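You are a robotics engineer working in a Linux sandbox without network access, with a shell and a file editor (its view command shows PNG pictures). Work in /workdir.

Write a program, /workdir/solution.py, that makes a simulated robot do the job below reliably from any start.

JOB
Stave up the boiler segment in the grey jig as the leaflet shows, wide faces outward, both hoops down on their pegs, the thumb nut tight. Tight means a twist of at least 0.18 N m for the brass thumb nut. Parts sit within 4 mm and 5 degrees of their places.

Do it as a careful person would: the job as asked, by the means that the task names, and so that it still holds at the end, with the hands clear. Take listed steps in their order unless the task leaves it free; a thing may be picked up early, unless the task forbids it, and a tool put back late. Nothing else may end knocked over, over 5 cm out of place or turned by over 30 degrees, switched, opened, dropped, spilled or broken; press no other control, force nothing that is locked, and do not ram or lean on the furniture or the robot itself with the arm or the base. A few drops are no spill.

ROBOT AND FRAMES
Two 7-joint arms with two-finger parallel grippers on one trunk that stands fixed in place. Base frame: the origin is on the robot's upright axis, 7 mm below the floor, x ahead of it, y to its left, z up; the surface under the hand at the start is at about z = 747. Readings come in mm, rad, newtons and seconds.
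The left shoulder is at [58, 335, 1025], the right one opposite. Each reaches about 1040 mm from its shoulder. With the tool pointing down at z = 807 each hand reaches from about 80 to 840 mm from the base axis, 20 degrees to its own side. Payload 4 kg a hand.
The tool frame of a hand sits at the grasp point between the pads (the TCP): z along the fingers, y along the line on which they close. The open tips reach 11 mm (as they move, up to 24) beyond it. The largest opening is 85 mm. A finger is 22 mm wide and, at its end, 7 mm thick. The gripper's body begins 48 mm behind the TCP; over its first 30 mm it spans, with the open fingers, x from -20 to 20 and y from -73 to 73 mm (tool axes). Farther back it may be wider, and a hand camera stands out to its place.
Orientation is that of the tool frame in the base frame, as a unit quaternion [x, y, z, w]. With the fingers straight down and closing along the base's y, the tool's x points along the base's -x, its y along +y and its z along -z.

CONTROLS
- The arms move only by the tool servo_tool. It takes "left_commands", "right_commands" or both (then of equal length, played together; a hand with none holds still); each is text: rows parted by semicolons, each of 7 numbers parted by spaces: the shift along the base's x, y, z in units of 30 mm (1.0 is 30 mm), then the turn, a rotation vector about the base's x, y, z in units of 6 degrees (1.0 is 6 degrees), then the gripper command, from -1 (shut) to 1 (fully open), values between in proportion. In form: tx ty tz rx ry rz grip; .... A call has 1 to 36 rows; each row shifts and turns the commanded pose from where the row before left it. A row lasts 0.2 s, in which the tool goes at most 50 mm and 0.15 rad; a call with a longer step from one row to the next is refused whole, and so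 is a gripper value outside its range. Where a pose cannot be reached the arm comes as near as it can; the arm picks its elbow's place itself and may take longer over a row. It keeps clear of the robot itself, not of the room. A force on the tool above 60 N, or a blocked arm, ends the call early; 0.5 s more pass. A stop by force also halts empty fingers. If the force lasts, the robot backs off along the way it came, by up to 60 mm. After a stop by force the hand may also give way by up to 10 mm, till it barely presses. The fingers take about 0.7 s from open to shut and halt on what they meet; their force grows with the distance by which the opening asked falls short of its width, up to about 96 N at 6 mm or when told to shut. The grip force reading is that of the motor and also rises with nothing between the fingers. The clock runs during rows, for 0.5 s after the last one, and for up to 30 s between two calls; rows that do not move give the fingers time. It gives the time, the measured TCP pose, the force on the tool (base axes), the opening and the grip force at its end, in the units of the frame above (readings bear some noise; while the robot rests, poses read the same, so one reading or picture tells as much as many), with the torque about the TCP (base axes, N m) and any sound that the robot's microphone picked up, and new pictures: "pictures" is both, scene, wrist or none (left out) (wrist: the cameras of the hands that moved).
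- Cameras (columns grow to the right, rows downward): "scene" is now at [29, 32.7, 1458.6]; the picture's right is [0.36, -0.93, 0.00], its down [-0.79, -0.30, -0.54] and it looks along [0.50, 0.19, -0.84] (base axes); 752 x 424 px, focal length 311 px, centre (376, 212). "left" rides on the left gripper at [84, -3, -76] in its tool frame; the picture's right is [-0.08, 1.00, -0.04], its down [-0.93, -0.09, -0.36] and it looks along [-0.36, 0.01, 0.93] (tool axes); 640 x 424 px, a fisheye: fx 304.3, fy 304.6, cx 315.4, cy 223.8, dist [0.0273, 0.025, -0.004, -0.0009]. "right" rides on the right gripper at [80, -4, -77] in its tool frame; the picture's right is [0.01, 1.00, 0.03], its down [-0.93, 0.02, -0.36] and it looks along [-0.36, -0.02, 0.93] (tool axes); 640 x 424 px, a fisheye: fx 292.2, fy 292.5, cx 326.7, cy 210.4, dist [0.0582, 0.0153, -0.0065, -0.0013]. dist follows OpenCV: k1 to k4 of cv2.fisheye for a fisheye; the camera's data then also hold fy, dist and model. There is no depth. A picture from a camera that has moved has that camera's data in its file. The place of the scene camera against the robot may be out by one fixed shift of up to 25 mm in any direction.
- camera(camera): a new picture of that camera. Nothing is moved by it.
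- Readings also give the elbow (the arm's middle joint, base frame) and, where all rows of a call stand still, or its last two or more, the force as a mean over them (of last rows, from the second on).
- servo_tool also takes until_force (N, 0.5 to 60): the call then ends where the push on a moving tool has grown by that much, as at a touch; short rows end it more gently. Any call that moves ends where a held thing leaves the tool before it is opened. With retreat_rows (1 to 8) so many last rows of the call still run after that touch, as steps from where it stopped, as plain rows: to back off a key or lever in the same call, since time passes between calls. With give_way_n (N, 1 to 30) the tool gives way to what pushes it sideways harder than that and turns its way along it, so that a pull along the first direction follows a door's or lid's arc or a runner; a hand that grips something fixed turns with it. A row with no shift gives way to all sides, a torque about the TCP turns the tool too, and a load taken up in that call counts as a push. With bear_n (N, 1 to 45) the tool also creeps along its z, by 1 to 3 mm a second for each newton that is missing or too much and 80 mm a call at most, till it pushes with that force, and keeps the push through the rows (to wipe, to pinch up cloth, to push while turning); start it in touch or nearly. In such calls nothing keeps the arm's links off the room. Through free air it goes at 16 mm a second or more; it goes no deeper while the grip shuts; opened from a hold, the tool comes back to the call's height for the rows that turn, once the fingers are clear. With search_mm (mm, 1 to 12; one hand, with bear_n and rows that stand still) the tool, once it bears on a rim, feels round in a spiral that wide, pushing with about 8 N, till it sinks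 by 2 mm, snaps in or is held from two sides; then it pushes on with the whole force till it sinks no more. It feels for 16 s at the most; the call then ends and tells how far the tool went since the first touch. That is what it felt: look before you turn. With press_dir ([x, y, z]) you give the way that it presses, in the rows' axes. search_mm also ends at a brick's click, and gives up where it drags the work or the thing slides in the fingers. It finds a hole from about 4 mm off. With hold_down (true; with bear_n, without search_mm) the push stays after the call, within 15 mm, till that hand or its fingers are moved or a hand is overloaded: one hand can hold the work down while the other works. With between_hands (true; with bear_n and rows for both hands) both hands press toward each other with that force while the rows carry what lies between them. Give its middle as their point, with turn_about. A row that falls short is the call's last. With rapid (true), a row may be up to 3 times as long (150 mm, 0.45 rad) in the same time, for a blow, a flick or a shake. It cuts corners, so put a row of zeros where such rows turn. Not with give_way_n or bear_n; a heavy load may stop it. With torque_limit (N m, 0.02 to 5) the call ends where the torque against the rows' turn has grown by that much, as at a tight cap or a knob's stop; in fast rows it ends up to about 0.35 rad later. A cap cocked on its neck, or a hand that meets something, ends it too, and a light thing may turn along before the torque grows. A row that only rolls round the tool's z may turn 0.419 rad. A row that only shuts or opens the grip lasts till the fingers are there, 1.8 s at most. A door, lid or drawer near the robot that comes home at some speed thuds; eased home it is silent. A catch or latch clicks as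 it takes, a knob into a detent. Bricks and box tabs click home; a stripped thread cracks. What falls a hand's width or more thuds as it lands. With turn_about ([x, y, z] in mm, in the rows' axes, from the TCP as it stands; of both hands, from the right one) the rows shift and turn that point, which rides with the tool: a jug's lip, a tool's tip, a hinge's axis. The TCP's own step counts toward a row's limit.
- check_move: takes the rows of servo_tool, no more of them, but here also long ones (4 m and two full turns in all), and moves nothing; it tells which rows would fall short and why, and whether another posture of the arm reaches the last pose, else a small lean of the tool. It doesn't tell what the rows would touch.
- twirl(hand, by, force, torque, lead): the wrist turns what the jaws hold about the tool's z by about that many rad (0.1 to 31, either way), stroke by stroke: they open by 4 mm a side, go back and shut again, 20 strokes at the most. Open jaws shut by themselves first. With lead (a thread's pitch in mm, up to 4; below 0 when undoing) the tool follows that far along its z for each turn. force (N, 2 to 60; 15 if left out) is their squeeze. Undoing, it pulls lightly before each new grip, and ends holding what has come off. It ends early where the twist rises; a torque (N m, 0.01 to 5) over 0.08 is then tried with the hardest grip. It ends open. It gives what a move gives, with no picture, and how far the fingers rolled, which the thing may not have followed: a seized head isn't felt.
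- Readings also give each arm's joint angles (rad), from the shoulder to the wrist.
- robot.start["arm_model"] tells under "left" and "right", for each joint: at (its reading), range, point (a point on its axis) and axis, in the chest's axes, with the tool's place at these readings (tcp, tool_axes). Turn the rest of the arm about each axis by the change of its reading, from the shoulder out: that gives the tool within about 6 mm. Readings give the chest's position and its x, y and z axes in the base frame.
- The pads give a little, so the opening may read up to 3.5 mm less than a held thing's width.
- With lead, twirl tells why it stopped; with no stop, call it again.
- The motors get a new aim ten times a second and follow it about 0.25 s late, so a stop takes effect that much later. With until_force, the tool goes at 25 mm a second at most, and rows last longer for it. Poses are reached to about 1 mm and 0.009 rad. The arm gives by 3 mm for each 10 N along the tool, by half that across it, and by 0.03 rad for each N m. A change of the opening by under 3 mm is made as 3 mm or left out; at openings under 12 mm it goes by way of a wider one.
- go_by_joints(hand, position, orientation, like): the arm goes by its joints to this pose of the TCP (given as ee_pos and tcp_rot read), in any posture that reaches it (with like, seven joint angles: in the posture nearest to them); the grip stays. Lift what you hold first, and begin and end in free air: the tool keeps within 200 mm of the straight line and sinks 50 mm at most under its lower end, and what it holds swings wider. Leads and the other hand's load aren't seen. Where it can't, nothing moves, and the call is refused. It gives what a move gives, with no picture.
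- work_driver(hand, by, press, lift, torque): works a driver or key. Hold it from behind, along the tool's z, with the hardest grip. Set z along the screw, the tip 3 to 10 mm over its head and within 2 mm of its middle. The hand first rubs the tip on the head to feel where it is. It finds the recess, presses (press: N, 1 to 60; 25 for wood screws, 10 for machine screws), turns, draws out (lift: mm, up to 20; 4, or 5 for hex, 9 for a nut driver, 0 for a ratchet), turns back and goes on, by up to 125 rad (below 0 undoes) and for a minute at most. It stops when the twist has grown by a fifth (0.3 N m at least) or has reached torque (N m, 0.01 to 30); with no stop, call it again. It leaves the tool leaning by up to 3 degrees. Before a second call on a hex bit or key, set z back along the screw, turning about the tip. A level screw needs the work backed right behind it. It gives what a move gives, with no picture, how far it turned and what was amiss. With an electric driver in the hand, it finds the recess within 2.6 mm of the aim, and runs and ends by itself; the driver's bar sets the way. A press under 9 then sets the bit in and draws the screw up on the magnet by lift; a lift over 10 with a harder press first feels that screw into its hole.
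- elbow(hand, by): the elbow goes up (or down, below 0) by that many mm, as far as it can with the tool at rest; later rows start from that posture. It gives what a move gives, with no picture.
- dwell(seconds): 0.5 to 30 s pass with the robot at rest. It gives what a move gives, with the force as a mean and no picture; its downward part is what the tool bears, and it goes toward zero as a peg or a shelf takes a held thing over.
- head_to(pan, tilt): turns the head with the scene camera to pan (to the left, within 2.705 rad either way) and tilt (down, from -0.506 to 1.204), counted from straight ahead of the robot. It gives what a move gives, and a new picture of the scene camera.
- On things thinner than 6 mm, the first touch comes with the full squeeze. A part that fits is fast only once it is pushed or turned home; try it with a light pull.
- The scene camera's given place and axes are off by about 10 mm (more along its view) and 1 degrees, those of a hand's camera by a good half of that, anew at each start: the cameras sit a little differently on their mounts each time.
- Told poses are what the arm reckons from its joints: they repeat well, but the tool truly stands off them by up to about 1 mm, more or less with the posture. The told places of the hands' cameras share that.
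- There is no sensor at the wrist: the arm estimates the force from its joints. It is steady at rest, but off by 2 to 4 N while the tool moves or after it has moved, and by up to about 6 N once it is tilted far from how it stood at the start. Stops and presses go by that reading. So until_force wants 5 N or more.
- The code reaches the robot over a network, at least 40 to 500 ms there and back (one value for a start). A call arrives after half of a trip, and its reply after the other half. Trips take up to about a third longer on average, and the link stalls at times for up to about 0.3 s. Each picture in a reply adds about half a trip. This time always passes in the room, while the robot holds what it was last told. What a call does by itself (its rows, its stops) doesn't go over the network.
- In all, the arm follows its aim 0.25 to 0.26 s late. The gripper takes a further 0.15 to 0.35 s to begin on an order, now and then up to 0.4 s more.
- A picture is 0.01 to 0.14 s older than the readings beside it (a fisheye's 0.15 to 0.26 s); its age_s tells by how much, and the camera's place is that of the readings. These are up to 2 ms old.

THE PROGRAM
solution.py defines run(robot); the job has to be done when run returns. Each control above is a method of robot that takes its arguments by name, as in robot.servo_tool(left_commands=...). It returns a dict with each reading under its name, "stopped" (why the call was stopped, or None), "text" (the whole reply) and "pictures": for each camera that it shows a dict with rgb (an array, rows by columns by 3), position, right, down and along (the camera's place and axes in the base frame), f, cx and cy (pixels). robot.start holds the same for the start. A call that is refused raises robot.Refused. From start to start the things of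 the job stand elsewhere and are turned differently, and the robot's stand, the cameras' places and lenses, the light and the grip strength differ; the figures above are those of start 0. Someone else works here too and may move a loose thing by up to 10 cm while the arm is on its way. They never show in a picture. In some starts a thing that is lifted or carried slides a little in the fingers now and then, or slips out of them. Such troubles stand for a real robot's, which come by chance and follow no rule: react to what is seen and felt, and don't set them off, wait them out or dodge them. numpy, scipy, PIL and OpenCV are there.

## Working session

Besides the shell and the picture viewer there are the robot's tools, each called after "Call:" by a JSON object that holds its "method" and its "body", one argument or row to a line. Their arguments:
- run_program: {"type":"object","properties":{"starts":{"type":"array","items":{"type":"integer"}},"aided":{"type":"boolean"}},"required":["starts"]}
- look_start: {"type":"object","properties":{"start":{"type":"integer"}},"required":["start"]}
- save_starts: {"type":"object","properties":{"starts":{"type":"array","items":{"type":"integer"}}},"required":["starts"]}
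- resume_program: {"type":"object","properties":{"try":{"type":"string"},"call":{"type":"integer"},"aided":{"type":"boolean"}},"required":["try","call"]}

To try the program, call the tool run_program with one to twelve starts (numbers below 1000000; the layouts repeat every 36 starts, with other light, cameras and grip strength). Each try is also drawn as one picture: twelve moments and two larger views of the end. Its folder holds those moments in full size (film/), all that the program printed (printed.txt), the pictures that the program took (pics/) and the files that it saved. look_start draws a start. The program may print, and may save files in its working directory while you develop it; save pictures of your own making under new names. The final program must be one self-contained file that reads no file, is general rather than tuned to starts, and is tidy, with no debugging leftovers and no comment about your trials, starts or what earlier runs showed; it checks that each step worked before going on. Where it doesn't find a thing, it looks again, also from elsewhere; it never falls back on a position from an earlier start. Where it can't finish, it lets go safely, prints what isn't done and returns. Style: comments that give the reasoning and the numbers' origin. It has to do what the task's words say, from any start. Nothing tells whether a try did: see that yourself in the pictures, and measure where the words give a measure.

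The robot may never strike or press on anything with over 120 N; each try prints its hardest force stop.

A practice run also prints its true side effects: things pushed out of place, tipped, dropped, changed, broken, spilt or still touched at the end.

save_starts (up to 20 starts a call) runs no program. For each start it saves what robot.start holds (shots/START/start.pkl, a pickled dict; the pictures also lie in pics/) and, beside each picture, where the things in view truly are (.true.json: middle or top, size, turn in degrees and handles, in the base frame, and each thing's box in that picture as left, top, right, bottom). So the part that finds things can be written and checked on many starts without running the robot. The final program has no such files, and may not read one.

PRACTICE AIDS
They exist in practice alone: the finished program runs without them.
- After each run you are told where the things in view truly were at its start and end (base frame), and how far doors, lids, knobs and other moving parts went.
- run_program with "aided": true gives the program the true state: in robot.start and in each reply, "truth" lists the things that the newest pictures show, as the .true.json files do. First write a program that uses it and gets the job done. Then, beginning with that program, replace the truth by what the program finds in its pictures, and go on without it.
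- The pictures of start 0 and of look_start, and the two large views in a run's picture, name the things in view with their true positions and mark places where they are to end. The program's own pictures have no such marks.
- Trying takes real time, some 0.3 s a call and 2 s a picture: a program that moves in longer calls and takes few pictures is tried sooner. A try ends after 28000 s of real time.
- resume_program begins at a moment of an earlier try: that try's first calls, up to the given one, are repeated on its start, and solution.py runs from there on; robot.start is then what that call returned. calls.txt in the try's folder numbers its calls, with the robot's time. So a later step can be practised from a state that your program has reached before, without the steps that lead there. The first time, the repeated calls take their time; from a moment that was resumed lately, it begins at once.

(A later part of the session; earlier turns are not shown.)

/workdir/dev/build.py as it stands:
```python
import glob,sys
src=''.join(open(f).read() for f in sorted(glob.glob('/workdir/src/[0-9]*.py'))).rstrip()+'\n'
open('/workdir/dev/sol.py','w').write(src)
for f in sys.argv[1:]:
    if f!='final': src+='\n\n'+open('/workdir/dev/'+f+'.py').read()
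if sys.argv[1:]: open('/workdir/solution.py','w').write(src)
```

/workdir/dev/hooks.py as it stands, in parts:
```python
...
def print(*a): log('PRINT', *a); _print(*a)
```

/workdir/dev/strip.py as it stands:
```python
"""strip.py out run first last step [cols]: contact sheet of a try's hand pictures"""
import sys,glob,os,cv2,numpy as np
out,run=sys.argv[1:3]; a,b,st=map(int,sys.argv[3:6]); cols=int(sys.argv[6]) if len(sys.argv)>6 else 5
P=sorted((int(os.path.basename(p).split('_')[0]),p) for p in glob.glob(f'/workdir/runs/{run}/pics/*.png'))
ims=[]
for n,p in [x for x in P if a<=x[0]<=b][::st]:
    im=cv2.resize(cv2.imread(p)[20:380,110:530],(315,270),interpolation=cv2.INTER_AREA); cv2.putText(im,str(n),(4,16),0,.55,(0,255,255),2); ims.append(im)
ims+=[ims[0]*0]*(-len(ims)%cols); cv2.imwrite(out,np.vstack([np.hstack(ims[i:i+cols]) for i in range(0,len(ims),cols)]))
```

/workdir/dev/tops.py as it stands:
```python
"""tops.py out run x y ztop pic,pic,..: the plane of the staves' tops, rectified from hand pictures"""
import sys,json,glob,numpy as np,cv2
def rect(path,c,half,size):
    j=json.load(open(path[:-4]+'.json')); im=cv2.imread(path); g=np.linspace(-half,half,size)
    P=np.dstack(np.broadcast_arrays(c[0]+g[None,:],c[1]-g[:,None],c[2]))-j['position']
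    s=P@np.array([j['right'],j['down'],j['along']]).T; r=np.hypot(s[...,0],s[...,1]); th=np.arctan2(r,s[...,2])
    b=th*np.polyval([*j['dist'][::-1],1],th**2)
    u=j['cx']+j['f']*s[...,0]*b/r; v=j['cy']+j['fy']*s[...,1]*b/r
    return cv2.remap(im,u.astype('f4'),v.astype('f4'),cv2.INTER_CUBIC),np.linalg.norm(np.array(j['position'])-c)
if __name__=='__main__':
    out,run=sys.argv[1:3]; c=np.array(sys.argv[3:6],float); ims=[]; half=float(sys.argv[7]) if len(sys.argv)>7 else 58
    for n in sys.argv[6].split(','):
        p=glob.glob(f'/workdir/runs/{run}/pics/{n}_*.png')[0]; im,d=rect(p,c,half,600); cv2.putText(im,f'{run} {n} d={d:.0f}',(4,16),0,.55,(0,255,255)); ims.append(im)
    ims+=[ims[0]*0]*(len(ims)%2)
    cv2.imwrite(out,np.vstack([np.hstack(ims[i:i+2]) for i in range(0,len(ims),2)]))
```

View /tmp/v/a.png

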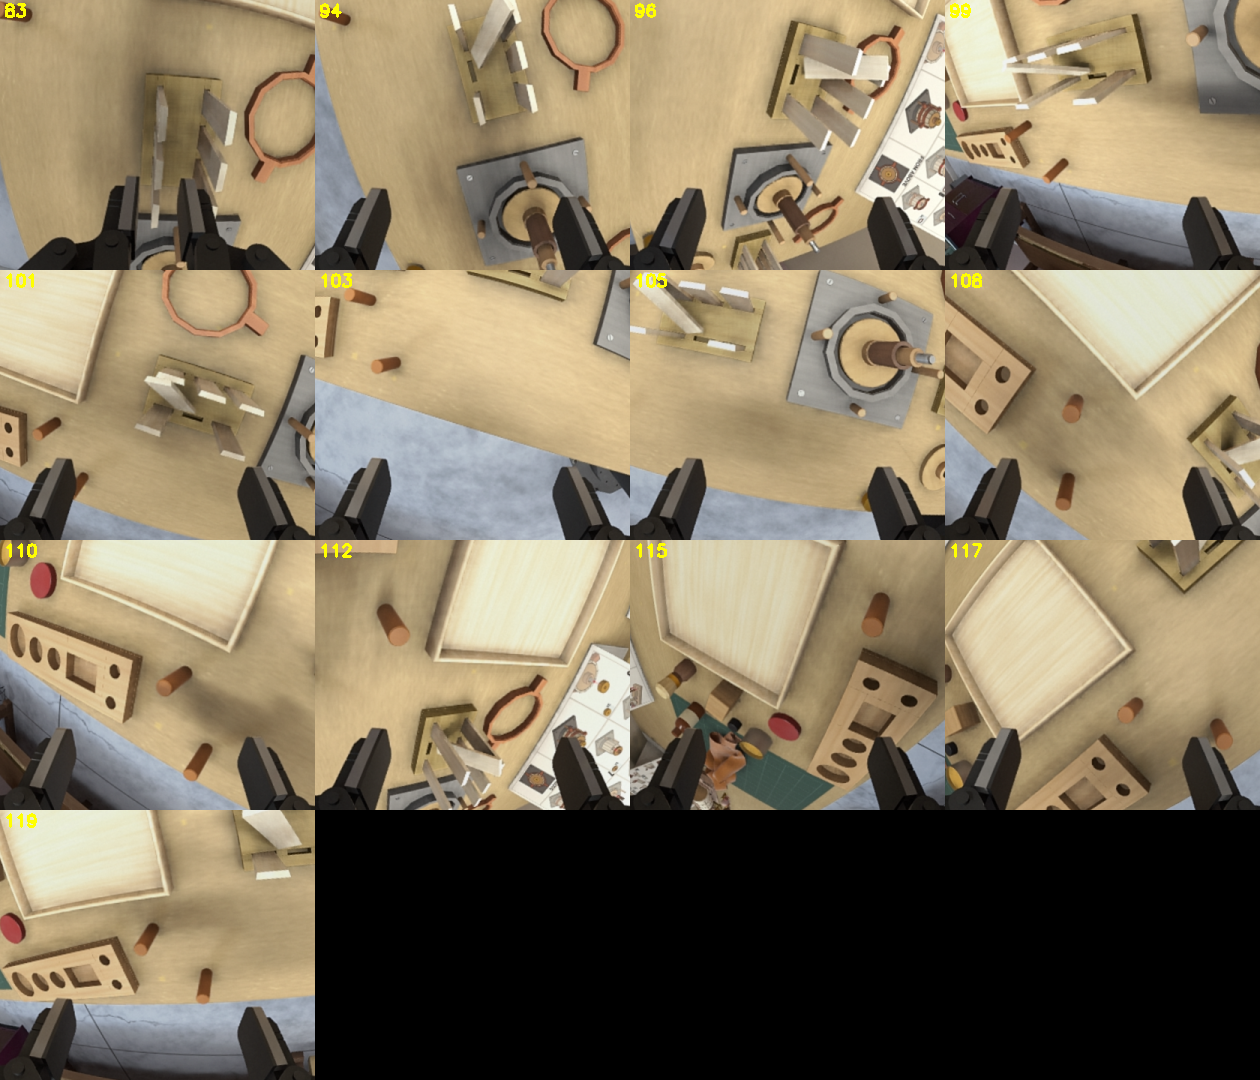

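View /tmp/v/b.png

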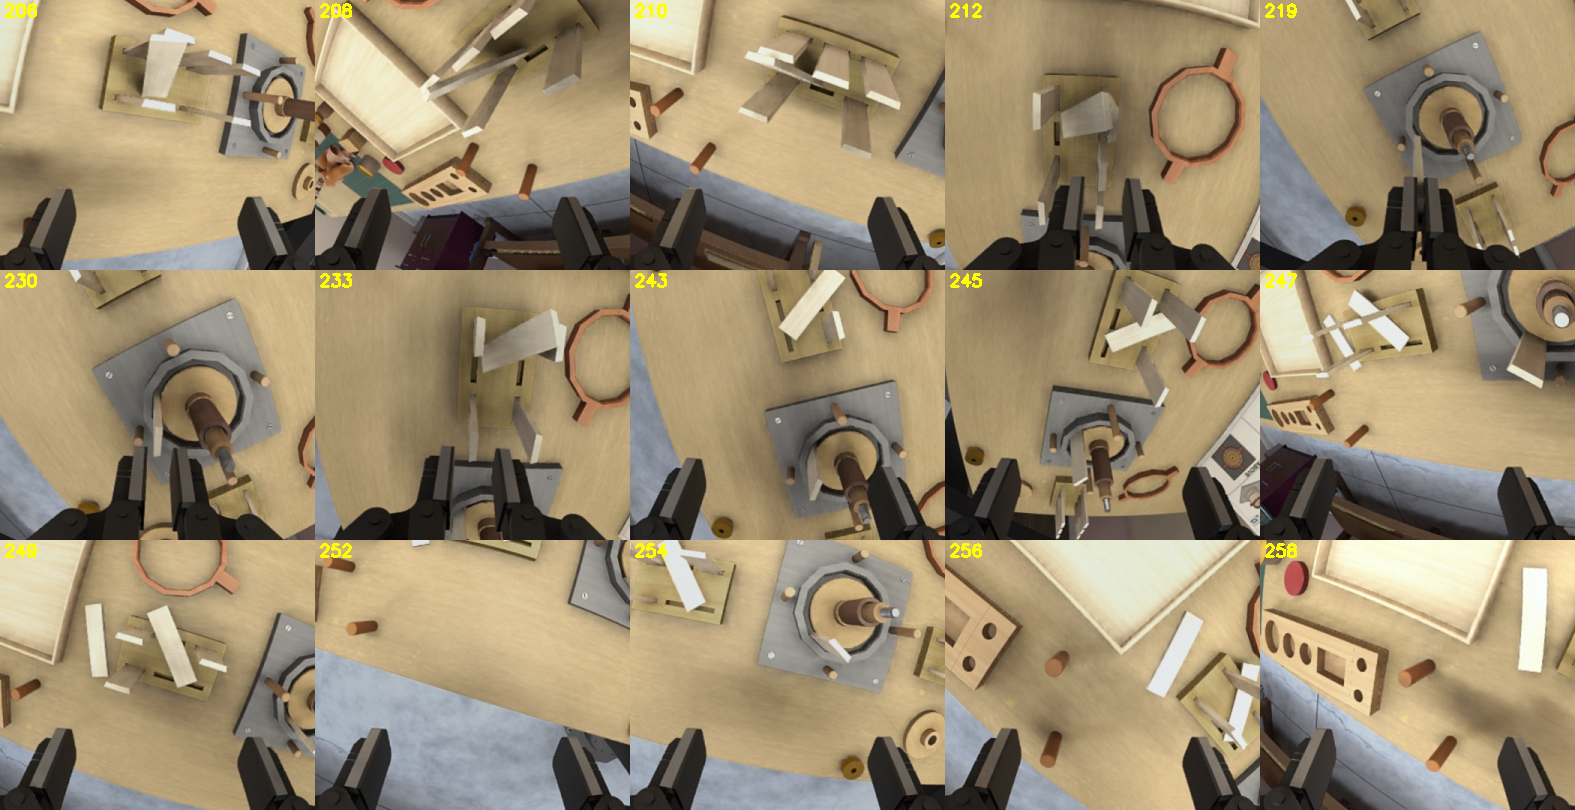

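```bash
cd /workdir/dev; python3 strip.py /tmp/v/a.png 034_start173 260 362 2 6
```

```text
(no output)
```

View /tmp/v/a.png

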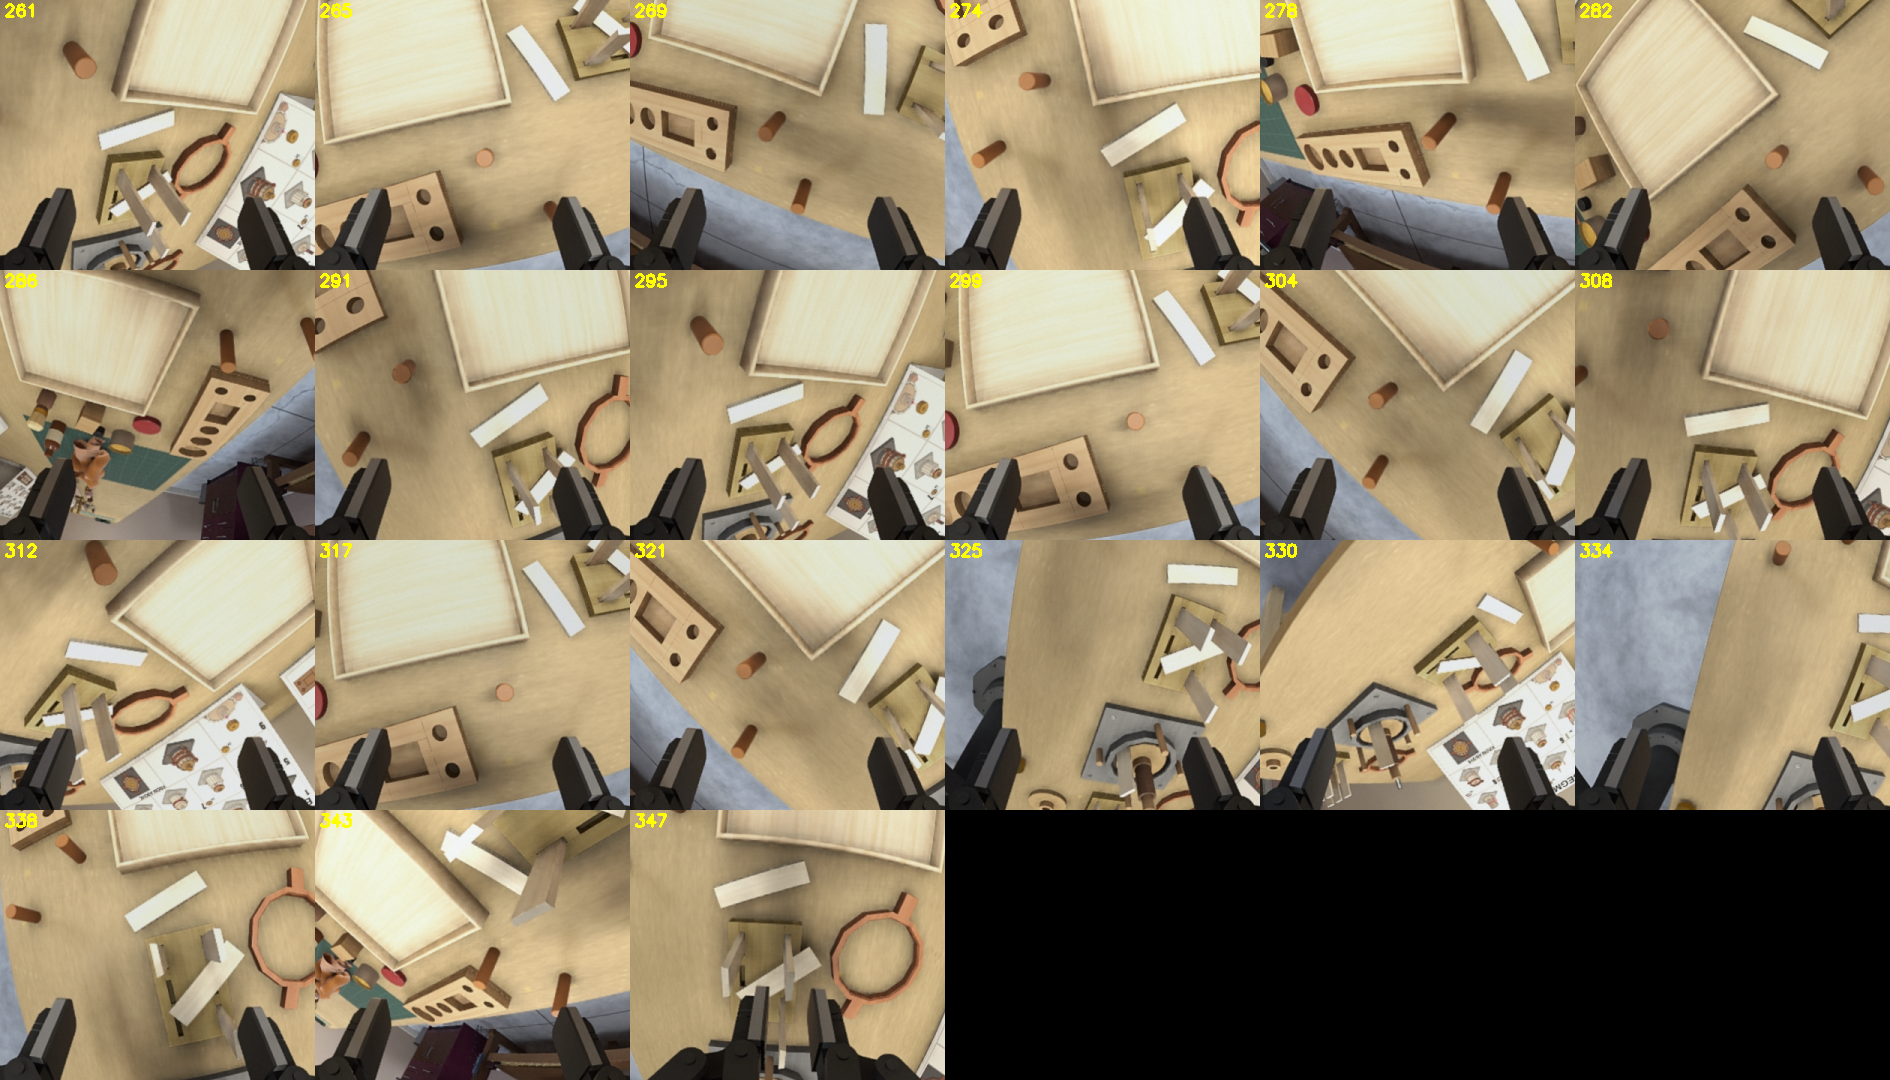

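```bash
cd /workdir/dev; python3 build.py final; python3 lint.py /workdir/solution.py; awk 'length>120' ../solution.py | wc -l; grep -n -i -E "hook|debug|trial|start [0-9]|earlier|open\(|imwrite|\.save|pickle|truth|aided" ../solution.py; sed -n '/def turn_nut/,/def add_nut/p' ../solution.py; md5sum ../solution.py; cp ../solution.py final_041.py
```

```text
unused local edges eye
undefined set()
self? set()
0
    def turn_nut(self, arm, height):
        """Turns the nut stroke by stroke, with the tool at this height. True if it came tight.

        In one long twirl the wrist runs into its stop, and the elbow then swings round and may take the
        hand off the nut. So a stroke ends halfway to the stop, and the open hand is rolled back after it."""
        hold = shift(np.r_[arm.tool[:2, 3], height])
        # The 7 mm of thread take about 15 strokes.
        for _ in range(30):
            room = max(0.5, 1.5 - arm.outward * arm.reading("joint angles")[-1])
            stopped = self.link.call("twirl", hand=arm.side, by=room, force=20, torque=TORQUE, lead=PITCH)["stopped"]
            arm.aim, arm.opening = arm.tool, arm.width
            if stopped:
                return "torque asked" in stopped
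            arm.go(hold @ pointing(yaw_and_lean(arm.tool)[0] + 140), ROW_MM, rest=1)
        return False

    def screw_down(self, nut, errand):
        """Turns the nut with the wrist's roll, whose axis has to be the stud's. True if it came tight."""
        arm, home = self.active, self.in_jig(2 * FORMER.height + SLEEVE.height)
        if arm.load and (norm((arm.tool - home)[:2, 3]) > 2 or angle(arm.tool[:3, 2], -Z) > 2):
            self.release(arm, 12, arm.carried)
        if not arm.load:
            nut.pose = shift(Z * (nut.pose - home)[2, 3]) @ home
            arm = self.reach_round(nut, errand)
        arm.load, nut.pose, self.things = None, home, [*self.besides(nut), nut]
        tight = self.turn_nut(arm, (home @ errand.grips[0].pose)[2, 3])
        self.rise_clear(arm, 45)
        if not self.confirm(nut, self.aligned_view(arm)):
            self.locate(nut, home)
        return tight and self.sits(nut, [home])

    def add_nut(self):
26f2894c2d34bc579b513bef417a8a34  ../solution.py
```

Call:
{"method": "run_program", "body": {
  "starts": [144,178,183,185,187,189,191,193,194,196,200,207]
}}

```text
start 144: the program ran to its end; ended at 1052 s after 446 calls; force stops 0; side effects: none; picture: runs/041_start144/film.png
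truly, at the start (base frame, mm): bossed former middle [557.0, 269.0, 759.0], turned -69.0 degrees; bossed former middle [311.0, -77.0, 759.0], turned 123.0 degrees; long spacer sleeve middle [426.0, 123.0, 773.0], turned 45.0 degrees; bevelled stave middle [668.0, 243.0, 794.0], turned -130.0 degrees; bevelled stave middle [646.0, 217.0, 794.0], turned -130.0 degrees; bevelled stave middle [625.0, 190.0, 794.0], turned -130.0 degrees; bevelled stave middle [700.0, 216.0, 794.0], turned -130.0 degrees; bevelled stave middle [678.0, 190.0, 794.0], turned -130.0 degrees; bevelled stave middle [657.0, 164.0, 794.0], turned -130.0 degrees; bevelled stave middle [441.0, -31.0, 794.0], turned -130.0 degrees; bevelled stave middle [419.0, -58.0, 794.0], turned -130.0 degrees; bevelled stave middle [398.0, -84.0, 794.0], turned -130.0 degrees; bevelled stave middle [473.0, -58.0, 794.0], turned -130.0 degrees; bevelled stave middle [451.0, -84.0, 794.0], turned -130.0 degrees; bevelled stave middle [430.0, -110.0, 794.0], turned -130.0 degrees; clamping hoop middle [751.0, 92.0, 754.0], turned -139.0 degrees
truly, at the end (base frame, mm): bossed former middle [557.0, 60.0, 848.0], turned 163.0 degrees; bevelled stave middle [583.0, 92.0, 804.0], turned 141.0 degrees; bevelled stave middle [597.0, 53.0, 804.0], turned 80.0 degrees; bevelled stave middle [589.0, 34.0, 804.0], turned 51.0 degrees; bevelled stave middle [595.0, 75.0, 804.0], turned 110.0 degrees; bevelled stave middle [525.0, 86.0, 804.0], turned -130.0 degrees; bevelled stave middle [563.0, 101.0, 804.0], turned 171.0 degrees; bevelled stave middle [572.0, 22.0, 804.0], turned 21.0 degrees; bevelled stave middle [518.0, 46.0, 804.0], turned -70.0 degrees; bevelled stave middle [531.0, 28.0, 804.0], turned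 -39.0 degrees; bevelled stave middle [516.0, 67.0, 804.0], turned -99.0 degrees; bevelled stave middle [542.0, 98.0, 804.0], turned -159.0 degrees; bevelled stave middle [551.0, 19.0, 804.0], turned -9.0 degrees; clamping hoop middle [557.0, 60.0, 822.0], turned -130.0 degrees; clamping hoop middle [557.0, 60.0, 796.0], turned -39.0 degrees; brass thumb nut middle [557.0, 60.0, 870.0], turned -77.0 degrees

start 178: the program ran to its end; ended at 1018 s after 447 calls; force stops 0; side effects: none; picture: runs/041_start178/film.png
truly, at the start (base frame, mm): bossed former middle [534.0, 159.0, 748.0], turned 123.0 degrees; bossed former middle [418.0, 62.0, 748.0], turned 121.0 degrees; long spacer sleeve middle [392.0, -32.0, 761.0], turned 58.0 degrees; bevelled stave middle [676.0, 141.0, 783.0], turned -136.0 degrees; bevelled stave middle [652.0, 117.0, 783.0], turned -136.0 degrees; bevelled stave middle [628.0, 93.0, 783.0], turned -136.0 degrees; bevelled stave middle [705.0, 111.0, 783.0], turned -136.0 degrees; bevelled stave middle [681.0, 87.0, 783.0], turned -136.0 degrees; bevelled stave middle [657.0, 63.0, 783.0], turned -136.0 degrees; bevelled stave middle [421.0, -108.0, 783.0], turned -136.0 degrees; bevelled stave middle [397.0, -131.0, 783.0], turned -136.0 degrees; bevelled stave middle [373.0, -155.0, 783.0], turned -136.0 degrees; bevelled stave middle [450.0, -137.0, 783.0], turned -136.0 degrees; bevelled stave middle [426.0, -161.0, 783.0], turned -136.0 degrees; bevelled stave middle [402.0, -185.0, 783.0], turned -136.0 degrees; clamping hoop middle [733.0, 23.0, 742.0], turned -128.0 degrees
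truly, at the end (base frame, mm): bossed former middle [547.0, -29.0, 837.0], turned 124.0 degrees; bevelled stave middle [576.0, 0.0, 792.0], turned 135.0 degrees; bevelled stave middle [518.0, 0.0, 792.0], turned -136.0 degrees; bevelled stave middle [537.0, 10.0, 792.0], turned -166.0 degrees; bevelled stave middle [586.0, -40.0, 792.0], turned 74.0 degrees; bevelled stave middle [586.0, -19.0, 792.0], turned 105.0 degrees; bevelled stave middle [557.0, 10.0, 792.0], turned 165.0 degrees; bevelled stave middle [575.0, -59.0, 792.0], turned 44.0 degrees; bevelled stave middle [507.0, -39.0, 792.0], turned -74.0 degrees; bevelled stave middle [516.0, -58.0, 792.0], turned -46.0 degrees; bevelled stave middle [536.0, -69.0, 792.0], turned -16.0 degrees; bevelled stave middle [557.0, -69.0, 792.0], turned 14.0 degrees; bevelled stave middle [507.0, -18.0, 792.0], turned -106.0 degrees; clamping hoop middle [546.0, -30.0, 784.0], turned -45.0 degrees; clamping hoop middle [546.0, -29.0, 810.0], turned -136.0 degrees; brass thumb nut middle [546.0, -29.0, 858.0], turned 115.0 degrees

start 183: the program ran to its end; ended at 1072 s after 456 calls; force stops 0; side effects: none; picture: runs/041_start183/film.png
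truly, at the start (base frame, mm): bossed former middle [362.0, 188.0, 754.0], turned -53.0 degrees; bossed former middle [347.0, -143.0, 754.0], turned 135.0 degrees; long spacer sleeve middle [391.0, 11.0, 767.0], turned -138.0 degrees; bevelled stave middle [490.0, 207.0, 789.0], turned -94.0 degrees; bevelled stave middle [488.0, 173.0, 789.0], turned -94.0 degrees; bevelled stave middle [485.0, 139.0, 789.0], turned -94.0 degrees; bevelled stave middle [531.0, 204.0, 789.0], turned -94.0 degrees; bevelled stave middle [529.0, 170.0, 789.0], turned -94.0 degrees; bevelled stave middle [527.0, 136.0, 789.0], turned -94.0 degrees; bevelled stave middle [467.0, -148.0, 789.0], turned -94.0 degrees; bevelled stave middle [465.0, -182.0, 789.0], turned -94.0 degrees; bevelled stave middle [462.0, -216.0, 789.0], turned -94.0 degrees; bevelled stave middle [508.0, -151.0, 789.0], turned -94.0 degrees; bevelled stave middle [506.0, -185.0, 789.0], turned -94.0 degrees; bevelled stave middle [504.0, -219.0, 789.0], turned -94.0 degrees; clamping hoop middle [603.0, 179.0, 748.0], turned -86.0 degrees
truly, at the end (base frame, mm): bossed former middle [507.0, -6.0, 843.0], turned -44.0 degrees; bevelled stave middle [541.0, -28.0, 798.0], turned 57.0 degrees; bevelled stave middle [509.0, 35.0, 798.0], turned 176.0 degrees; bevelled stave middle [466.0, -4.0, 798.0], turned -94.0 degrees; bevelled stave middle [489.0, 30.0, 798.0], turned -154.0 degrees; bevelled stave middle [525.0, -43.0, 798.0], turned 26.0 degrees; bevelled stave middle [473.0, 17.0, 798.0], turned -124.0 degrees; bevelled stave middle [543.0, 13.0, 798.0], turned 118.0 degrees; bevelled stave middle [548.0, -8.0, 798.0], turned 87.0 degrees; bevelled stave middle [484.0, -41.0, 798.0], turned -34.0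 degrees; bevelled stave middle [470.0, -25.0, 798.0], turned -63.0 degrees; bevelled stave middle [529.0, 28.0, 798.0], turned 147.0 degrees; bevelled stave middle [504.0, -47.0, 798.0], turned -4.0 degrees; clamping hoop middle [507.0, -7.0, 790.0], turned -4.0 degrees; clamping hoop middle [507.0, -6.0, 816.0], turned -94.0 degrees; brass thumb nut middle [507.0, -7.0, 864.0], turned -159.0 degrees

start 185: the program ran to its end; ended at 1015 s after 448 calls; force stops 0; side effects: none; picture: runs/041_start185/film.png
truly, at the start (base frame, mm): bossed former middle [541.0, 229.0, 746.0], turned 99.0 degrees; bossed former middle [443.0, 144.0, 746.0], turned -6.0 degrees; long spacer sleeve middle [667.0, 295.0, 760.0], turned 12.0 degrees; bevelled stave middle [722.0, 225.0, 783.0], turned -139.0 degrees; bevelled stave middle [695.0, 202.0, 783.0], turned -139.0 degrees; bevelled stave middle [668.0, 178.0, 783.0], turned -139.0 degrees; bevelled stave middle [751.0, 192.0, 783.0], turned -139.0 degrees; bevelled stave middle [724.0, 169.0, 783.0], turned -139.0 degrees; bevelled stave middle [697.0, 145.0, 783.0], turned -139.0 degrees; bevelled stave middle [455.0, -9.0, 783.0], turned -139.0 degrees; bevelled stave middle [428.0, -33.0, 783.0], turned -139.0 degrees; bevelled stave middle [401.0, -57.0, 783.0], turned -139.0 degrees; bevelled stave middle [483.0, -42.0, 783.0], turned -139.0 degrees; bevelled stave middle [457.0, -66.0, 783.0], turned -139.0 degrees; bevelled stave middle [430.0, -90.0, 783.0], turned -139.0 degrees; clamping hoop middle [776.0, 56.0, 740.0], turned -137.0 degrees
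truly, at the end (base frame, mm): bossed former middle [583.0, 61.0, 840.0], turned 31.0 degrees; bevelled stave middle [573.0, 102.0, 793.0], turned -167.0 degrees; bevelled stave middle [614.0, 90.0, 793.0], turned 133.0 degrees; bevelled stave middle [553.0, 92.0, 793.0], turned -138.0 degrees; bevelled stave middle [595.0, 102.0, 793.0], turned 164.0 degrees; bevelled stave middle [625.0, 70.0, 793.0], turned 103.0 degrees; bevelled stave middle [624.0, 47.0, 793.0], turned 72.0 degrees; bevelled stave middle [612.0, 28.0, 793.0], turned 42.0 degrees; bevelled stave middle [592.0, 18.0, 793.0], turned 12.0 degrees; bevelled stave middle [550.0, 32.0, 793.0], turned -49.0 degrees; bevelled stave middle [541.0, 74.0, 793.0], turned -109.0 degrees; bevelled stave middle [540.0, 52.0, 793.0], turned -79.0 degrees; bevelled stave middle [569.0, 19.0, 793.0], turned -19.0 degrees; clamping hoop middle [583.0, 61.0, 813.0], turned -139.0 degrees; clamping hoop middle [582.0, 60.0, 784.0], turned -48.0 degrees; brass thumb nut middle [583.0, 60.0, 862.0], turned 5.0 degrees

start 187: the program ran to its end; ended at 1130 s after 478 calls; force stops 0; side effects: none; picture: runs/041_start187/film.png
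truly, at the start (base frame, mm): bossed former middle [575.0, 235.0, 755.0], turned 130.0 degrees; bossed former middle [370.0, -36.0, 755.0], turned 113.0 degrees; long spacer sleeve middle [701.0, -103.0, 769.0], turned -112.0 degrees; bevelled stave middle [736.0, 218.0, 792.0], turned -128.0 degrees; bevelled stave middle [714.0, 191.0, 792.0], turned -128.0 degrees; bevelled stave middle [693.0, 163.0, 792.0], turned -128.0 degrees; bevelled stave middle [770.0, 192.0, 792.0], turned -128.0 degrees; bevelled stave middle [748.0, 164.0, 792.0], turned -128.0 degrees; bevelled stave middle [726.0, 136.0, 792.0], turned -128.0 degrees; bevelled stave middle [515.0, -61.0, 792.0], turned -128.0 degrees; bevelled stave middle [493.0, -88.0, 792.0], turned -128.0 degrees; bevelled stave middle [471.0, -116.0, 792.0], turned -128.0 degrees; bevelled stave middle [549.0, -87.0, 792.0], turned -128.0 degrees; bevelled stave middle [527.0, -115.0, 792.0], turned -128.0 degrees; bevelled stave middle [505.0, -143.0, 792.0], turned -128.0 degrees; clamping hoop middle [834.0, 132.0, 750.0], turned -108.0 degrees
truly, at the end (base frame, mm): bossed former middle [629.0, 31.0, 847.0], turned 143.0 degrees; bevelled stave middle [613.0, 71.0, 801.0], turned -158.0 degrees; bevelled stave middle [655.0, 64.0, 801.0], turned 141.0 degrees; bevelled stave middle [595.0, 58.0, 801.0], turned -128.0 degrees; bevelled stave middle [670.0, 25.0, 801.0], turned 81.0 degrees; bevelled stave middle [668.0, 47.0, 801.0], turned 111.0 degrees; bevelled stave middle [635.0, 73.0, 801.0], turned 171.0 degrees; bevelled stave middle [645.0, -8.0, 801.0], turned 22.0 degrees; bevelled stave middle [621.0, -10.0, 801.0], turned -9.0 degrees; bevelled stave middle [589.0, 16.0, 801.0],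 turned -68.0 degrees; bevelled stave middle [602.0, -2.0, 801.0], turned -39.0 degrees; bevelled stave middle [662.0, 5.0, 801.0], turned 52.0 degrees; bevelled stave middle [586.0, 38.0, 801.0], turned -98.0 degrees; clamping hoop middle [628.0, 31.0, 820.0], turned -129.0 degrees; clamping hoop middle [628.0, 32.0, 793.0], turned 141.0 degrees; brass thumb nut middle [629.0, 32.0, 869.0], turned 99.0 degrees

start 189: the program ran to its end; ended at 1167 s after 455 calls; force stops 0; side effects: none; picture: runs/041_start189/film.png
truly, at the start (base frame, mm): bossed former middle [658.0, 216.0, 749.0], turned 144.0 degrees; bossed former middle [353.0, -59.0, 749.0], turned -36.0 degrees; long spacer sleeve middle [712.0, 255.0, 763.0], turned 100.0 degrees; bevelled stave middle [739.0, 157.0, 785.0], turned -141.0 degrees; bevelled stave middle [712.0, 135.0, 785.0], turned -141.0 degrees; bevelled stave middle [685.0, 113.0, 785.0], turned -141.0 degrees; bevelled stave middle [765.0, 124.0, 785.0], turned -141.0 degrees; bevelled stave middle [739.0, 103.0, 785.0], turned -141.0 degrees; bevelled stave middle [712.0, 81.0, 785.0], turned -141.0 degrees; bevelled stave middle [463.0, -68.0, 785.0], turned -141.0 degrees; bevelled stave middle [436.0, -90.0, 785.0], turned -141.0 degrees; bevelled stave middle [410.0, -112.0, 785.0], turned -141.0 degrees; bevelled stave middle [490.0, -101.0, 785.0], turned -141.0 degrees; bevelled stave middle [463.0, -123.0, 785.0], turned -141.0 degrees; bevelled stave middle [436.0, -144.0, 785.0], turned -141.0 degrees; clamping hoop middle [771.0, -18.0, 744.0], turned 60.0 degrees
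truly, at the end (base frame, mm): bossed former middle [594.0, -2.0, 763.0], turned 144.0 degrees; bossed former middle [593.0, -2.0, 839.0], turned 1.0 degrees; bevelled stave middle [587.0, 40.0, 794.0], turned -171.0 degrees; bevelled stave middle [626.0, 24.0, 794.0], turned 129.0 degrees; bevelled stave middle [567.0, 31.0, 794.0], turned -141.0 degrees; bevelled stave middle [633.0, -16.0, 794.0], turned 69.0 degrees; bevelled stave middle [635.0, 5.0, 794.0], turned 98.0 degrees; bevelled stave middle [609.0, 37.0, 794.0], turned 159.0 degrees; bevelled stave middle [601.0, -42.0, 794.0], turned 10.0 degrees; bevelled stave middle [555.0, 13.0, 794.0], turned -111.0 degrees; bevelled stave middle [562.0, -28.0, 794.0], turned -51.0 degrees; bevelled stave middle [580.0, -41.0, 794.0], turned -20.0 degrees; bevelled stave middle [620.0, -34.0, 794.0], turned 40.0 degrees; bevelled stave middle [553.0, -8.0, 794.0], turned -81.0 degrees; clamping hoop middle [594.0, -2.0, 813.0], turned 39.0 degrees; clamping hoop middle [594.0, -2.0, 786.0], turned -52.0 degrees

start 191: the program ran to its end; ended at 1360 s after 511 calls; force stops 0; side effects: none; picture: runs/041_start191/film.png
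truly, at the start (base frame, mm): bossed former middle [616.0, 261.0, 756.0], turned -81.0 degrees; bossed former middle [328.0, -12.0, 756.0], turned 155.0 degrees; long spacer sleeve middle [357.0, -83.0, 770.0], turned 155.0 degrees; bevelled stave middle [711.0, 258.0, 791.0], turned -133.0 degrees; bevelled stave middle [688.0, 233.0, 791.0], turned -133.0 degrees; bevelled stave middle [664.0, 208.0, 791.0], turned -133.0 degrees; bevelled stave middle [741.0, 230.0, 791.0], turned -133.0 degrees; bevelled stave middle [718.0, 205.0, 791.0], turned -133.0 degrees; bevelled stave middle [695.0, 180.0, 791.0], turned -133.0 degrees; bevelled stave middle [469.0, -4.0, 791.0], turned -133.0 degrees; bevelled stave middle [446.0, -29.0, 791.0], turned -133.0 degrees; bevelled stave middle [423.0, -54.0, 791.0], turned -133.0 degrees; bevelled stave middle [500.0, -32.0, 791.0], turned -133.0 degrees; bevelled stave middle [477.0, -57.0, 791.0], turned -133.0 degrees; bevelled stave middle [454.0, -82.0, 791.0], turned -133.0 degrees; clamping hoop middle [788.0, 119.0, 751.0], turned -151.0 degrees
truly, at the end (base frame, mm): bossed former middle [590.0, 82.0, 845.0], turned -146.0 degrees; bevelled stave middle [629.0, 94.0, 801.0], turned 108.0 degrees; bevelled stave middle [560.0, 110.0, 801.0], turned -133.0 degrees; bevelled stave middle [578.0, 121.0, 801.0], turned -164.0 degrees; bevelled stave middle [599.0, 121.0, 801.0], turned 167.0 degrees; bevelled stave middle [617.0, 112.0, 801.0], turned 138.0 degrees; bevelled stave middle [630.0, 73.0, 801.0], turned 78.0 degrees; bevelled stave middle [602.0, 42.0, 801.0], turned 18.0 degrees; bevelled stave middle [551.0, 69.0, 801.0], turned -72.0 degrees; bevelled stave middle [562.0, 51.0, 801.0], turned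 -43.0 degrees; bevelled stave middle [550.0, 90.0, 801.0], turned -103.0 degrees; bevelled stave middle [620.0, 54.0, 801.0], turned 48.0 degrees; bevelled stave middle [581.0, 41.0, 801.0], turned -12.0 degrees; clamping hoop middle [590.0, 81.0, 819.0], turned -132.0 degrees; clamping hoop middle [589.0, 81.0, 792.0], turned 139.0 degrees; brass thumb nut middle [590.0, 81.0, 866.0], turned 6.0 degrees

start 193: the program ran to its end; ended at 1249 s after 531 calls; force stops 0; side effects: none; picture: runs/041_start193/film.png
truly, at the start (base frame, mm): bossed former middle [658.0, 191.0, 755.0], turned -145.0 degrees; bossed former middle [394.0, -25.0, 755.0], turned 172.0 degrees; long spacer sleeve middle [709.0, -156.0, 768.0], turned 143.0 degrees; bevelled stave middle [704.0, 121.0, 789.0], turned -136.0 degrees; bevelled stave middle [679.0, 98.0, 789.0], turned -136.0 degrees; bevelled stave middle [655.0, 75.0, 789.0], turned -136.0 degrees; bevelled stave middle [732.0, 92.0, 789.0], turned -136.0 degrees; bevelled stave middle [708.0, 68.0, 789.0], turned -136.0 degrees; bevelled stave middle [684.0, 45.0, 789.0], turned -136.0 degrees; bevelled stave middle [447.0, -125.0, 789.0], turned -136.0 degrees; bevelled stave middle [422.0, -148.0, 789.0], turned -136.0 degrees; bevelled stave middle [398.0, -172.0, 789.0], turned -136.0 degrees; bevelled stave middle [475.0, -155.0, 789.0], turned -136.0 degrees; bevelled stave middle [451.0, -178.0, 789.0], turned -136.0 degrees; bevelled stave middle [427.0, -201.0, 789.0], turned -136.0 degrees; clamping hoop middle [791.0, -22.0, 749.0], turned -128.0 degrees
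truly, at the end (base frame, mm): bossed former middle [573.0, -47.0, 843.0], turned -157.0 degrees; bevelled stave middle [563.0, -8.0, 799.0], turned -167.0 degrees; bevelled stave middle [585.0, -9.0, 799.0], turned 162.0 degrees; bevelled stave middle [544.0, -18.0, 799.0], turned -136.0 degrees; bevelled stave middle [611.0, -59.0, 799.0], turned 74.0 degrees; bevelled stave middle [612.0, -38.0, 799.0], turned 103.0 degrees; bevelled stave middle [602.0, -20.0, 799.0], turned 133.0 degrees; bevelled stave middle [582.0, -87.0, 799.0], turned 14.0 degrees; bevelled stave middle [543.0, -75.0, 799.0], turned -46.0 degrees; bevelled stave middle [533.0, -57.0, 799.0], turned -76.0 degrees; bevelled stave middle [561.0, -86.0, 799.0], turned -16.0 degrees; bevelled stave middle [600.0, -77.0, 799.0], turned 44.0 degrees; bevelled stave middle [534.0, -36.0, 799.0], turned -106.0 degrees; clamping hoop middle [573.0, -47.0, 818.0], turned -137.0 degrees; clamping hoop middle [573.0, -47.0, 792.0], turned 134.0 degrees; brass thumb nut middle [572.0, -47.0, 863.0], turned 154.0 degrees

start 194: the program ran to its end; ended at 1251 s after 514 calls; force stops 0; side effects: none; picture: runs/041_start194/film.png
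truly, at the start (base frame, mm): bossed former middle [514.0, 75.0, 742.0], turned -46.0 degrees; bossed former middle [396.0, -75.0, 742.0], turned -20.0 degrees; long spacer sleeve middle [449.0, 12.0, 755.0], turned -135.0 degrees; bevelled stave middle [739.0, 137.0, 777.0], turned -136.0 degrees; bevelled stave middle [715.0, 114.0, 777.0], turned -136.0 degrees; bevelled stave middle [690.0, 90.0, 777.0], turned -136.0 degrees; bevelled stave middle [768.0, 107.0, 777.0], turned -136.0 degrees; bevelled stave middle [743.0, 84.0, 777.0], turned -136.0 degrees; bevelled stave middle [719.0, 60.0, 777.0], turned -136.0 degrees; bevelled stave middle [483.0, -110.0, 777.0], turned -136.0 degrees; bevelled stave middle [459.0, -134.0, 777.0], turned -136.0 degrees; bevelled stave middle [434.0, -157.0, 777.0], turned -136.0 degrees; bevelled stave middle [512.0, -140.0, 777.0], turned -136.0 degrees; bevelled stave middle [487.0, -163.0, 777.0], turned -136.0 degrees; bevelled stave middle [463.0, -187.0, 777.0], turned -136.0 degrees; clamping hoop middle [800.0, 22.0, 737.0], turned -141.0 degrees
truly, at the end (base frame, mm): bossed former middle [608.0, -32.0, 830.0], turned -78.0 degrees; bevelled stave middle [598.0, 8.0, 786.0], turned -166.0 degrees; bevelled stave middle [637.0, -3.0, 786.0], turned 134.0 degrees; bevelled stave middle [580.0, -3.0, 786.0], turned -136.0 degrees; bevelled stave middle [647.0, -43.0, 786.0], turned 75.0 degrees; bevelled stave middle [619.0, 7.0, 786.0], turned 164.0 degrees; bevelled stave middle [647.0, -22.0, 786.0], turned 104.0 degrees; bevelled stave middle [637.0, -61.0, 786.0], turned 44.0 degrees; bevelled stave middle [618.0, -72.0, 786.0], turned 14.0 degrees; bevelled stave middle [598.0, -71.0, 786.0], turned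 -16.0 degrees; bevelled stave middle [569.0, -41.0, 786.0], turned -76.0 degrees; bevelled stave middle [579.0, -60.0, 786.0], turned -46.0 degrees; bevelled stave middle [569.0, -21.0, 786.0], turned -106.0 degrees; clamping hoop middle [608.0, -32.0, 779.0], turned 134.0 degrees; clamping hoop middle [608.0, -32.0, 804.0], turned -135.0 degrees; brass thumb nut middle [608.0, -32.0, 851.0], turned -19.0 degrees

start 196: the program ran to its end; ended at 1113 s after 496 calls; force stops 0; side effects: none; picture: runs/041_start196/film.png
truly, at the start (base frame, mm): bossed former middle [519.0, 83.0, 758.0], turned 46.0 degrees; bossed former middle [305.0, -116.0, 758.0], turned -8.0 degrees; long spacer sleeve middle [386.0, -103.0, 772.0], turned -128.0 degrees; bevelled stave middle [680.0, 76.0, 794.0], turned -136.0 degrees; bevelled stave middle [654.0, 52.0, 794.0], turned -136.0 degrees; bevelled stave middle [629.0, 27.0, 794.0], turned -136.0 degrees; bevelled stave middle [710.0, 45.0, 794.0], turned -136.0 degrees; bevelled stave middle [684.0, 21.0, 794.0], turned -136.0 degrees; bevelled stave middle [659.0, -4.0, 794.0], turned -136.0 degrees; bevelled stave middle [423.0, -171.0, 794.0], turned -136.0 degrees; bevelled stave middle [398.0, -195.0, 794.0], turned -136.0 degrees; bevelled stave middle [372.0, -220.0, 794.0], turned -136.0 degrees; bevelled stave middle [454.0, -202.0, 794.0], turned -136.0 degrees; bevelled stave middle [428.0, -227.0, 794.0], turned -136.0 degrees; bevelled stave middle [402.0, -251.0, 794.0], turned -136.0 degrees; clamping hoop middle [675.0, -204.0, 752.0], turned 32.0 degrees
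truly, at the end (base frame, mm): bossed former middle [548.0, -95.0, 772.0], turned 44.0 degrees; bossed former middle [548.0, -95.0, 851.0], turned -44.0 degrees; bevelled stave middle [560.0, -54.0, 804.0], turned 164.0 degrees; bevelled stave middle [538.0, -53.0, 804.0], turned -166.0 degrees; bevelled stave middle [519.0, -64.0, 804.0], turned -136.0 degrees; bevelled stave middle [578.0, -125.0, 804.0], turned 44.0 degrees; bevelled stave middle [507.0, -83.0, 804.0], turned -106.0 degrees; bevelled stave middle [579.0, -65.0, 804.0], turned 134.0 degrees; bevelled stave middle [517.0, -125.0, 804.0], turned -46.0 degrees; bevelled stave middle [589.0, -106.0, 804.0], turned 75.0 degrees; bevelled stave middle [590.0, -84.0, 804.0], turned 105.0 degrees; bevelled stave middle [506.0, -105.0, 804.0], turned -76.0 degrees; bevelled stave middle [559.0, -136.0, 804.0], turned 15.0 degrees; bevelled stave middle [537.0, -136.0, 804.0], turned -15.0 degrees; clamping hoop middle [548.0, -95.0, 823.0], turned 43.0 degrees; clamping hoop middle [548.0, -95.0, 796.0], turned 134.0 degrees

start 200: the program ran to its end; ended at 1177 s after 473 calls; force stops 0; side effects: none; picture: runs/041_start200/film.png
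truly, at the start (base frame, mm): bossed former middle [647.0, 371.0, 752.0], turned -114.0 degrees; bossed former middle [414.0, 163.0, 752.0], turned 26.0 degrees; long spacer sleeve middle [776.0, 314.0, 766.0], turned 60.0 degrees; bevelled stave middle [718.0, 316.0, 788.0], turned -133.0 degrees; bevelled stave middle [694.0, 290.0, 788.0], turned -133.0 degrees; bevelled stave middle [671.0, 265.0, 788.0], turned -133.0 degrees; bevelled stave middle [749.0, 287.0, 788.0], turned -133.0 degrees; bevelled stave middle [725.0, 261.0, 788.0], turned -133.0 degrees; bevelled stave middle [701.0, 236.0, 788.0], turned -133.0 degrees; bevelled stave middle [474.0, 57.0, 788.0], turned -133.0 degrees; bevelled stave middle [450.0, 32.0, 788.0], turned -133.0 degrees; bevelled stave middle [426.0, 6.0, 788.0], turned -133.0 degrees; bevelled stave middle [505.0, 28.0, 788.0], turned -133.0 degrees; bevelled stave middle [481.0, 3.0, 788.0], turned -133.0 degrees; bevelled stave middle [457.0, -23.0, 788.0], turned -133.0 degrees; clamping hoop middle [776.0, 205.0, 747.0], turned -129.0 degrees
truly, at the end (base frame, mm): bossed former middle [595.0, 140.0, 843.0], turned 55.0 degrees; bevelled stave middle [605.0, 180.0, 798.0], turned 166.0 degrees; bevelled stave middle [565.0, 169.0, 798.0], turned -132.0 degrees; bevelled stave middle [583.0, 180.0, 798.0], turned -164.0 degrees; bevelled stave middle [624.0, 170.0, 798.0], turned 137.0 degrees; bevelled stave middle [635.0, 151.0, 798.0], turned 107.0 degrees; bevelled stave middle [566.0, 110.0, 798.0], turned -39.0 degrees; bevelled stave middle [636.0, 130.0, 798.0], turned 76.0 degrees; bevelled stave middle [607.0, 99.0, 798.0], turned 17.0 degrees; bevelled stave middle [555.0, 129.0, 798.0], turned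 -75.0 degrees; bevelled stave middle [586.0, 99.0, 798.0], turned -13.0 degrees; bevelled stave middle [625.0, 111.0, 798.0], turned 46.0 degrees; bevelled stave middle [554.0, 150.0, 798.0], turned -104.0 degrees; clamping hoop middle [595.0, 139.0, 816.0], turned -134.0 degrees; clamping hoop middle [595.0, 140.0, 789.0], turned 135.0 degrees; brass thumb nut middle [595.0, 140.0, 864.0], turned 166.0 degrees

start 207: the program ran to its end; ended at 1083 s after 483 calls; force stops 0; side effects: none; picture: runs/041_start207/film.png
truly, at the start (base frame, mm): bossed former middle [549.0, 134.0, 750.0], turned 62.0 degrees; bossed former middle [386.0, 10.0, 750.0], turned -138.0 degrees; long spacer sleeve middle [656.0, 251.0, 763.0], turned 59.0 degrees; bevelled stave middle [716.0, 134.0, 785.0], turned -140.0 degrees; bevelled stave middle [690.0, 112.0, 785.0], turned -140.0 degrees; bevelled stave middle [664.0, 90.0, 785.0], turned -140.0 degrees; bevelled stave middle [743.0, 102.0, 785.0], turned -140.0 degrees; bevelled stave middle [717.0, 80.0, 785.0], turned -140.0 degrees; bevelled stave middle [691.0, 57.0, 785.0], turned -140.0 degrees; bevelled stave middle [444.0, -95.0, 785.0], turned -140.0 degrees; bevelled stave middle [418.0, -118.0, 785.0], turned -140.0 degrees; bevelled stave middle [391.0, -140.0, 785.0], turned -140.0 degrees; bevelled stave middle [471.0, -128.0, 785.0], turned -140.0 degrees; bevelled stave middle [445.0, -150.0, 785.0], turned -140.0 degrees; bevelled stave middle [419.0, -172.0, 785.0], turned -140.0 degrees; clamping hoop middle [780.0, 35.0, 744.0], turned -127.0 degrees
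truly, at the end (base frame, mm): bossed former middle [574.0, -26.0, 840.0], turned -113.0 degrees; bevelled stave middle [547.0, 5.0, 795.0], turned -140.0 degrees; bevelled stave middle [560.0, -66.0, 795.0], turned -22.0 degrees; bevelled stave middle [542.0, -54.0, 795.0], turned -50.0 degrees; bevelled stave middle [533.0, -34.0, 795.0], turned -80.0 degrees; bevelled stave middle [535.0, -12.0, 795.0], turned -110.0 degrees; clamping hoop middle [574.0, -27.0, 786.0], turned -50.0 degrees; clamping hoop middle [574.0, -26.0, 813.0], turned -140.0 degrees; brass thumb nut middle [574.0, -27.0, 861.0], turned -1.0 degrees
```

```bash
cd /workdir/runs; for d in 041_*; do echo "== $d printed:[$(cat $d/printed.txt)]"; awk '{printf "%s", ($4=="camera"?"C":$4=="twirl"?"T":$4=="go_by_joints"?"J":".")}' $d/calls.txt | python3 -c "
import sys,re
s=sys.stdin.read()
s=re.sub(r'\.{5,6}C\.{10}C\.{1,3}C','s',s)
s=re.sub(r'(T\.)+',lambda m:'[T%d]'%m.group().count('T'),s)
s=re.sub(r'(C\.{1,3}){3,}C',lambda m:'[%dC]'%m.group().count('C'),s)
s=re.sub(r'\.{2,}',lambda m:str(len(m.group())),s)
print(s)"; done; cd ../dev; cat > /tmp/t.py <<'EOF'
import glob,os,cv2,numpy as np
from tops import rect
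ims=[]
for run,c,k in (('189',(593,-2,835),-1),('196',(548,-95,848),-1),('207',(574,-26,838),-1),('207',(574,-26,838),-7),('200',(595,140,841),-7),('200',(595,140,841),-1)):
    P=sorted(glob.glob(f'/workdir/runs/041_start{run}/pics/*.png'),key=lambda p:int(os.path.basename(p).split('_')[0]))
    im,d=rect(P[k],np.array(c,float),75,440); cv2.putText(im,run+' '+os.path.basename(P[k]),(4,16),0,.55,(0,255,255)); ims.append(im)
cv2.imwrite('/tmp/v/a.png',np.vstack([np.hstack(ims[:3]),np.hstack(ims[3:])]))
EOF
python3 - < /tmp/t.py
```

```text
== 041_start144 printed:[]
JJ.[15C]5C5C.C5C5C.Cssssssssssss.C.C.C5C5[5C]5C3C4[4C]13[5C]5C3C4[4C]13[5C]5C2[T15]C.
== 041_start178 printed:[]
JJ.[15C]5C5C.C5C5C.Csssssssssss5C12[5C]5C5[5C]5C7[4C]13[5C]5C7[4C]13[5C]5C2[T15]C.
== 041_start183 printed:[]
JJ.[15C]5C5C.C5C5C.Csssssssssss5C12[5C]5C5[5C]6C7[4C]14[5C]5C3C4[4C]13[5C]5C2[T15]C.
== 041_start185 printed:[]
JJ.[15C]5C5C.C5C5C.Cssssssssssss.C.C.C5C5[5C]5C3C4[4C]13[5C]5C7[4C]13[5C]5C2[T16]C.
== 041_start187 printed:[]
JJ.[15C]5C5C3C5C5C2Cssssssssssss.C.C.C5C5[4C]7[4C]5C7[4C]13[5C]6C6C5C7[4C]13[5C]5C2[T15]C.
== 041_start189 printed:[]
JJ.[15C]5C5C.C5C5C.Cssssssssssss.C.C.C5C5[5C]5C7[4C]13[5C]5C3C4[4C]14[5C]5C2[T19]C.
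== 041_start191 printed:[]
JJ.[15C]5C5C.C5C5C.Cssss3[11C]sssss8[11C]sss.C.C7[4C]5C5[5C]5C3C4[4C]13[5C]5C3C4[4C]13[5C]5C2[T15]C.
== 041_start193 printed:[]
JJ.[15C]5C5C2C5C5C3Csssssssssss5C5s.C.C7C.C.C7C.C.C7C.C.C6C5C11C5[5C]5C3C4[4C]13[4C]13[5C]5C3C4[4C]13[5C]5C2[T13]C.
== 041_start194 printed:[]
JJ.[15C]5C5C.C5C7C.Cssssssssssss.C.C13[19C]5C5[4C]7[4C]5C7[4C]13[5C]5C7[4C]13[5C]5C2[T17]C.
== 041_start196 printed:[]
JJ.[15C]5C5C.C5C5C.Csssss5C8[5C]sssssss.[14C]5C5[5C]5C3C4[4C]13[5C]5C3C4[4C]13[5C]5C2[T15]C.
== 041_start200 printed:[]
JJ.[15C]5C5C.C5C5C.Cssssssssssss.C.C.C5C5[5C]5C7[4C]13[5C]5C7[4C]13[5C]9[11C]5C2[T14]C.
== 041_start207 printed:[]
JJ.[15C]5C5C.C5C5C.Cssssssssss5C12[5C]s.C.C.C5C5[5C]9[11C]5C7[4C]13[5C]5C7[4C]13[5C]5C2[T14]C.
```

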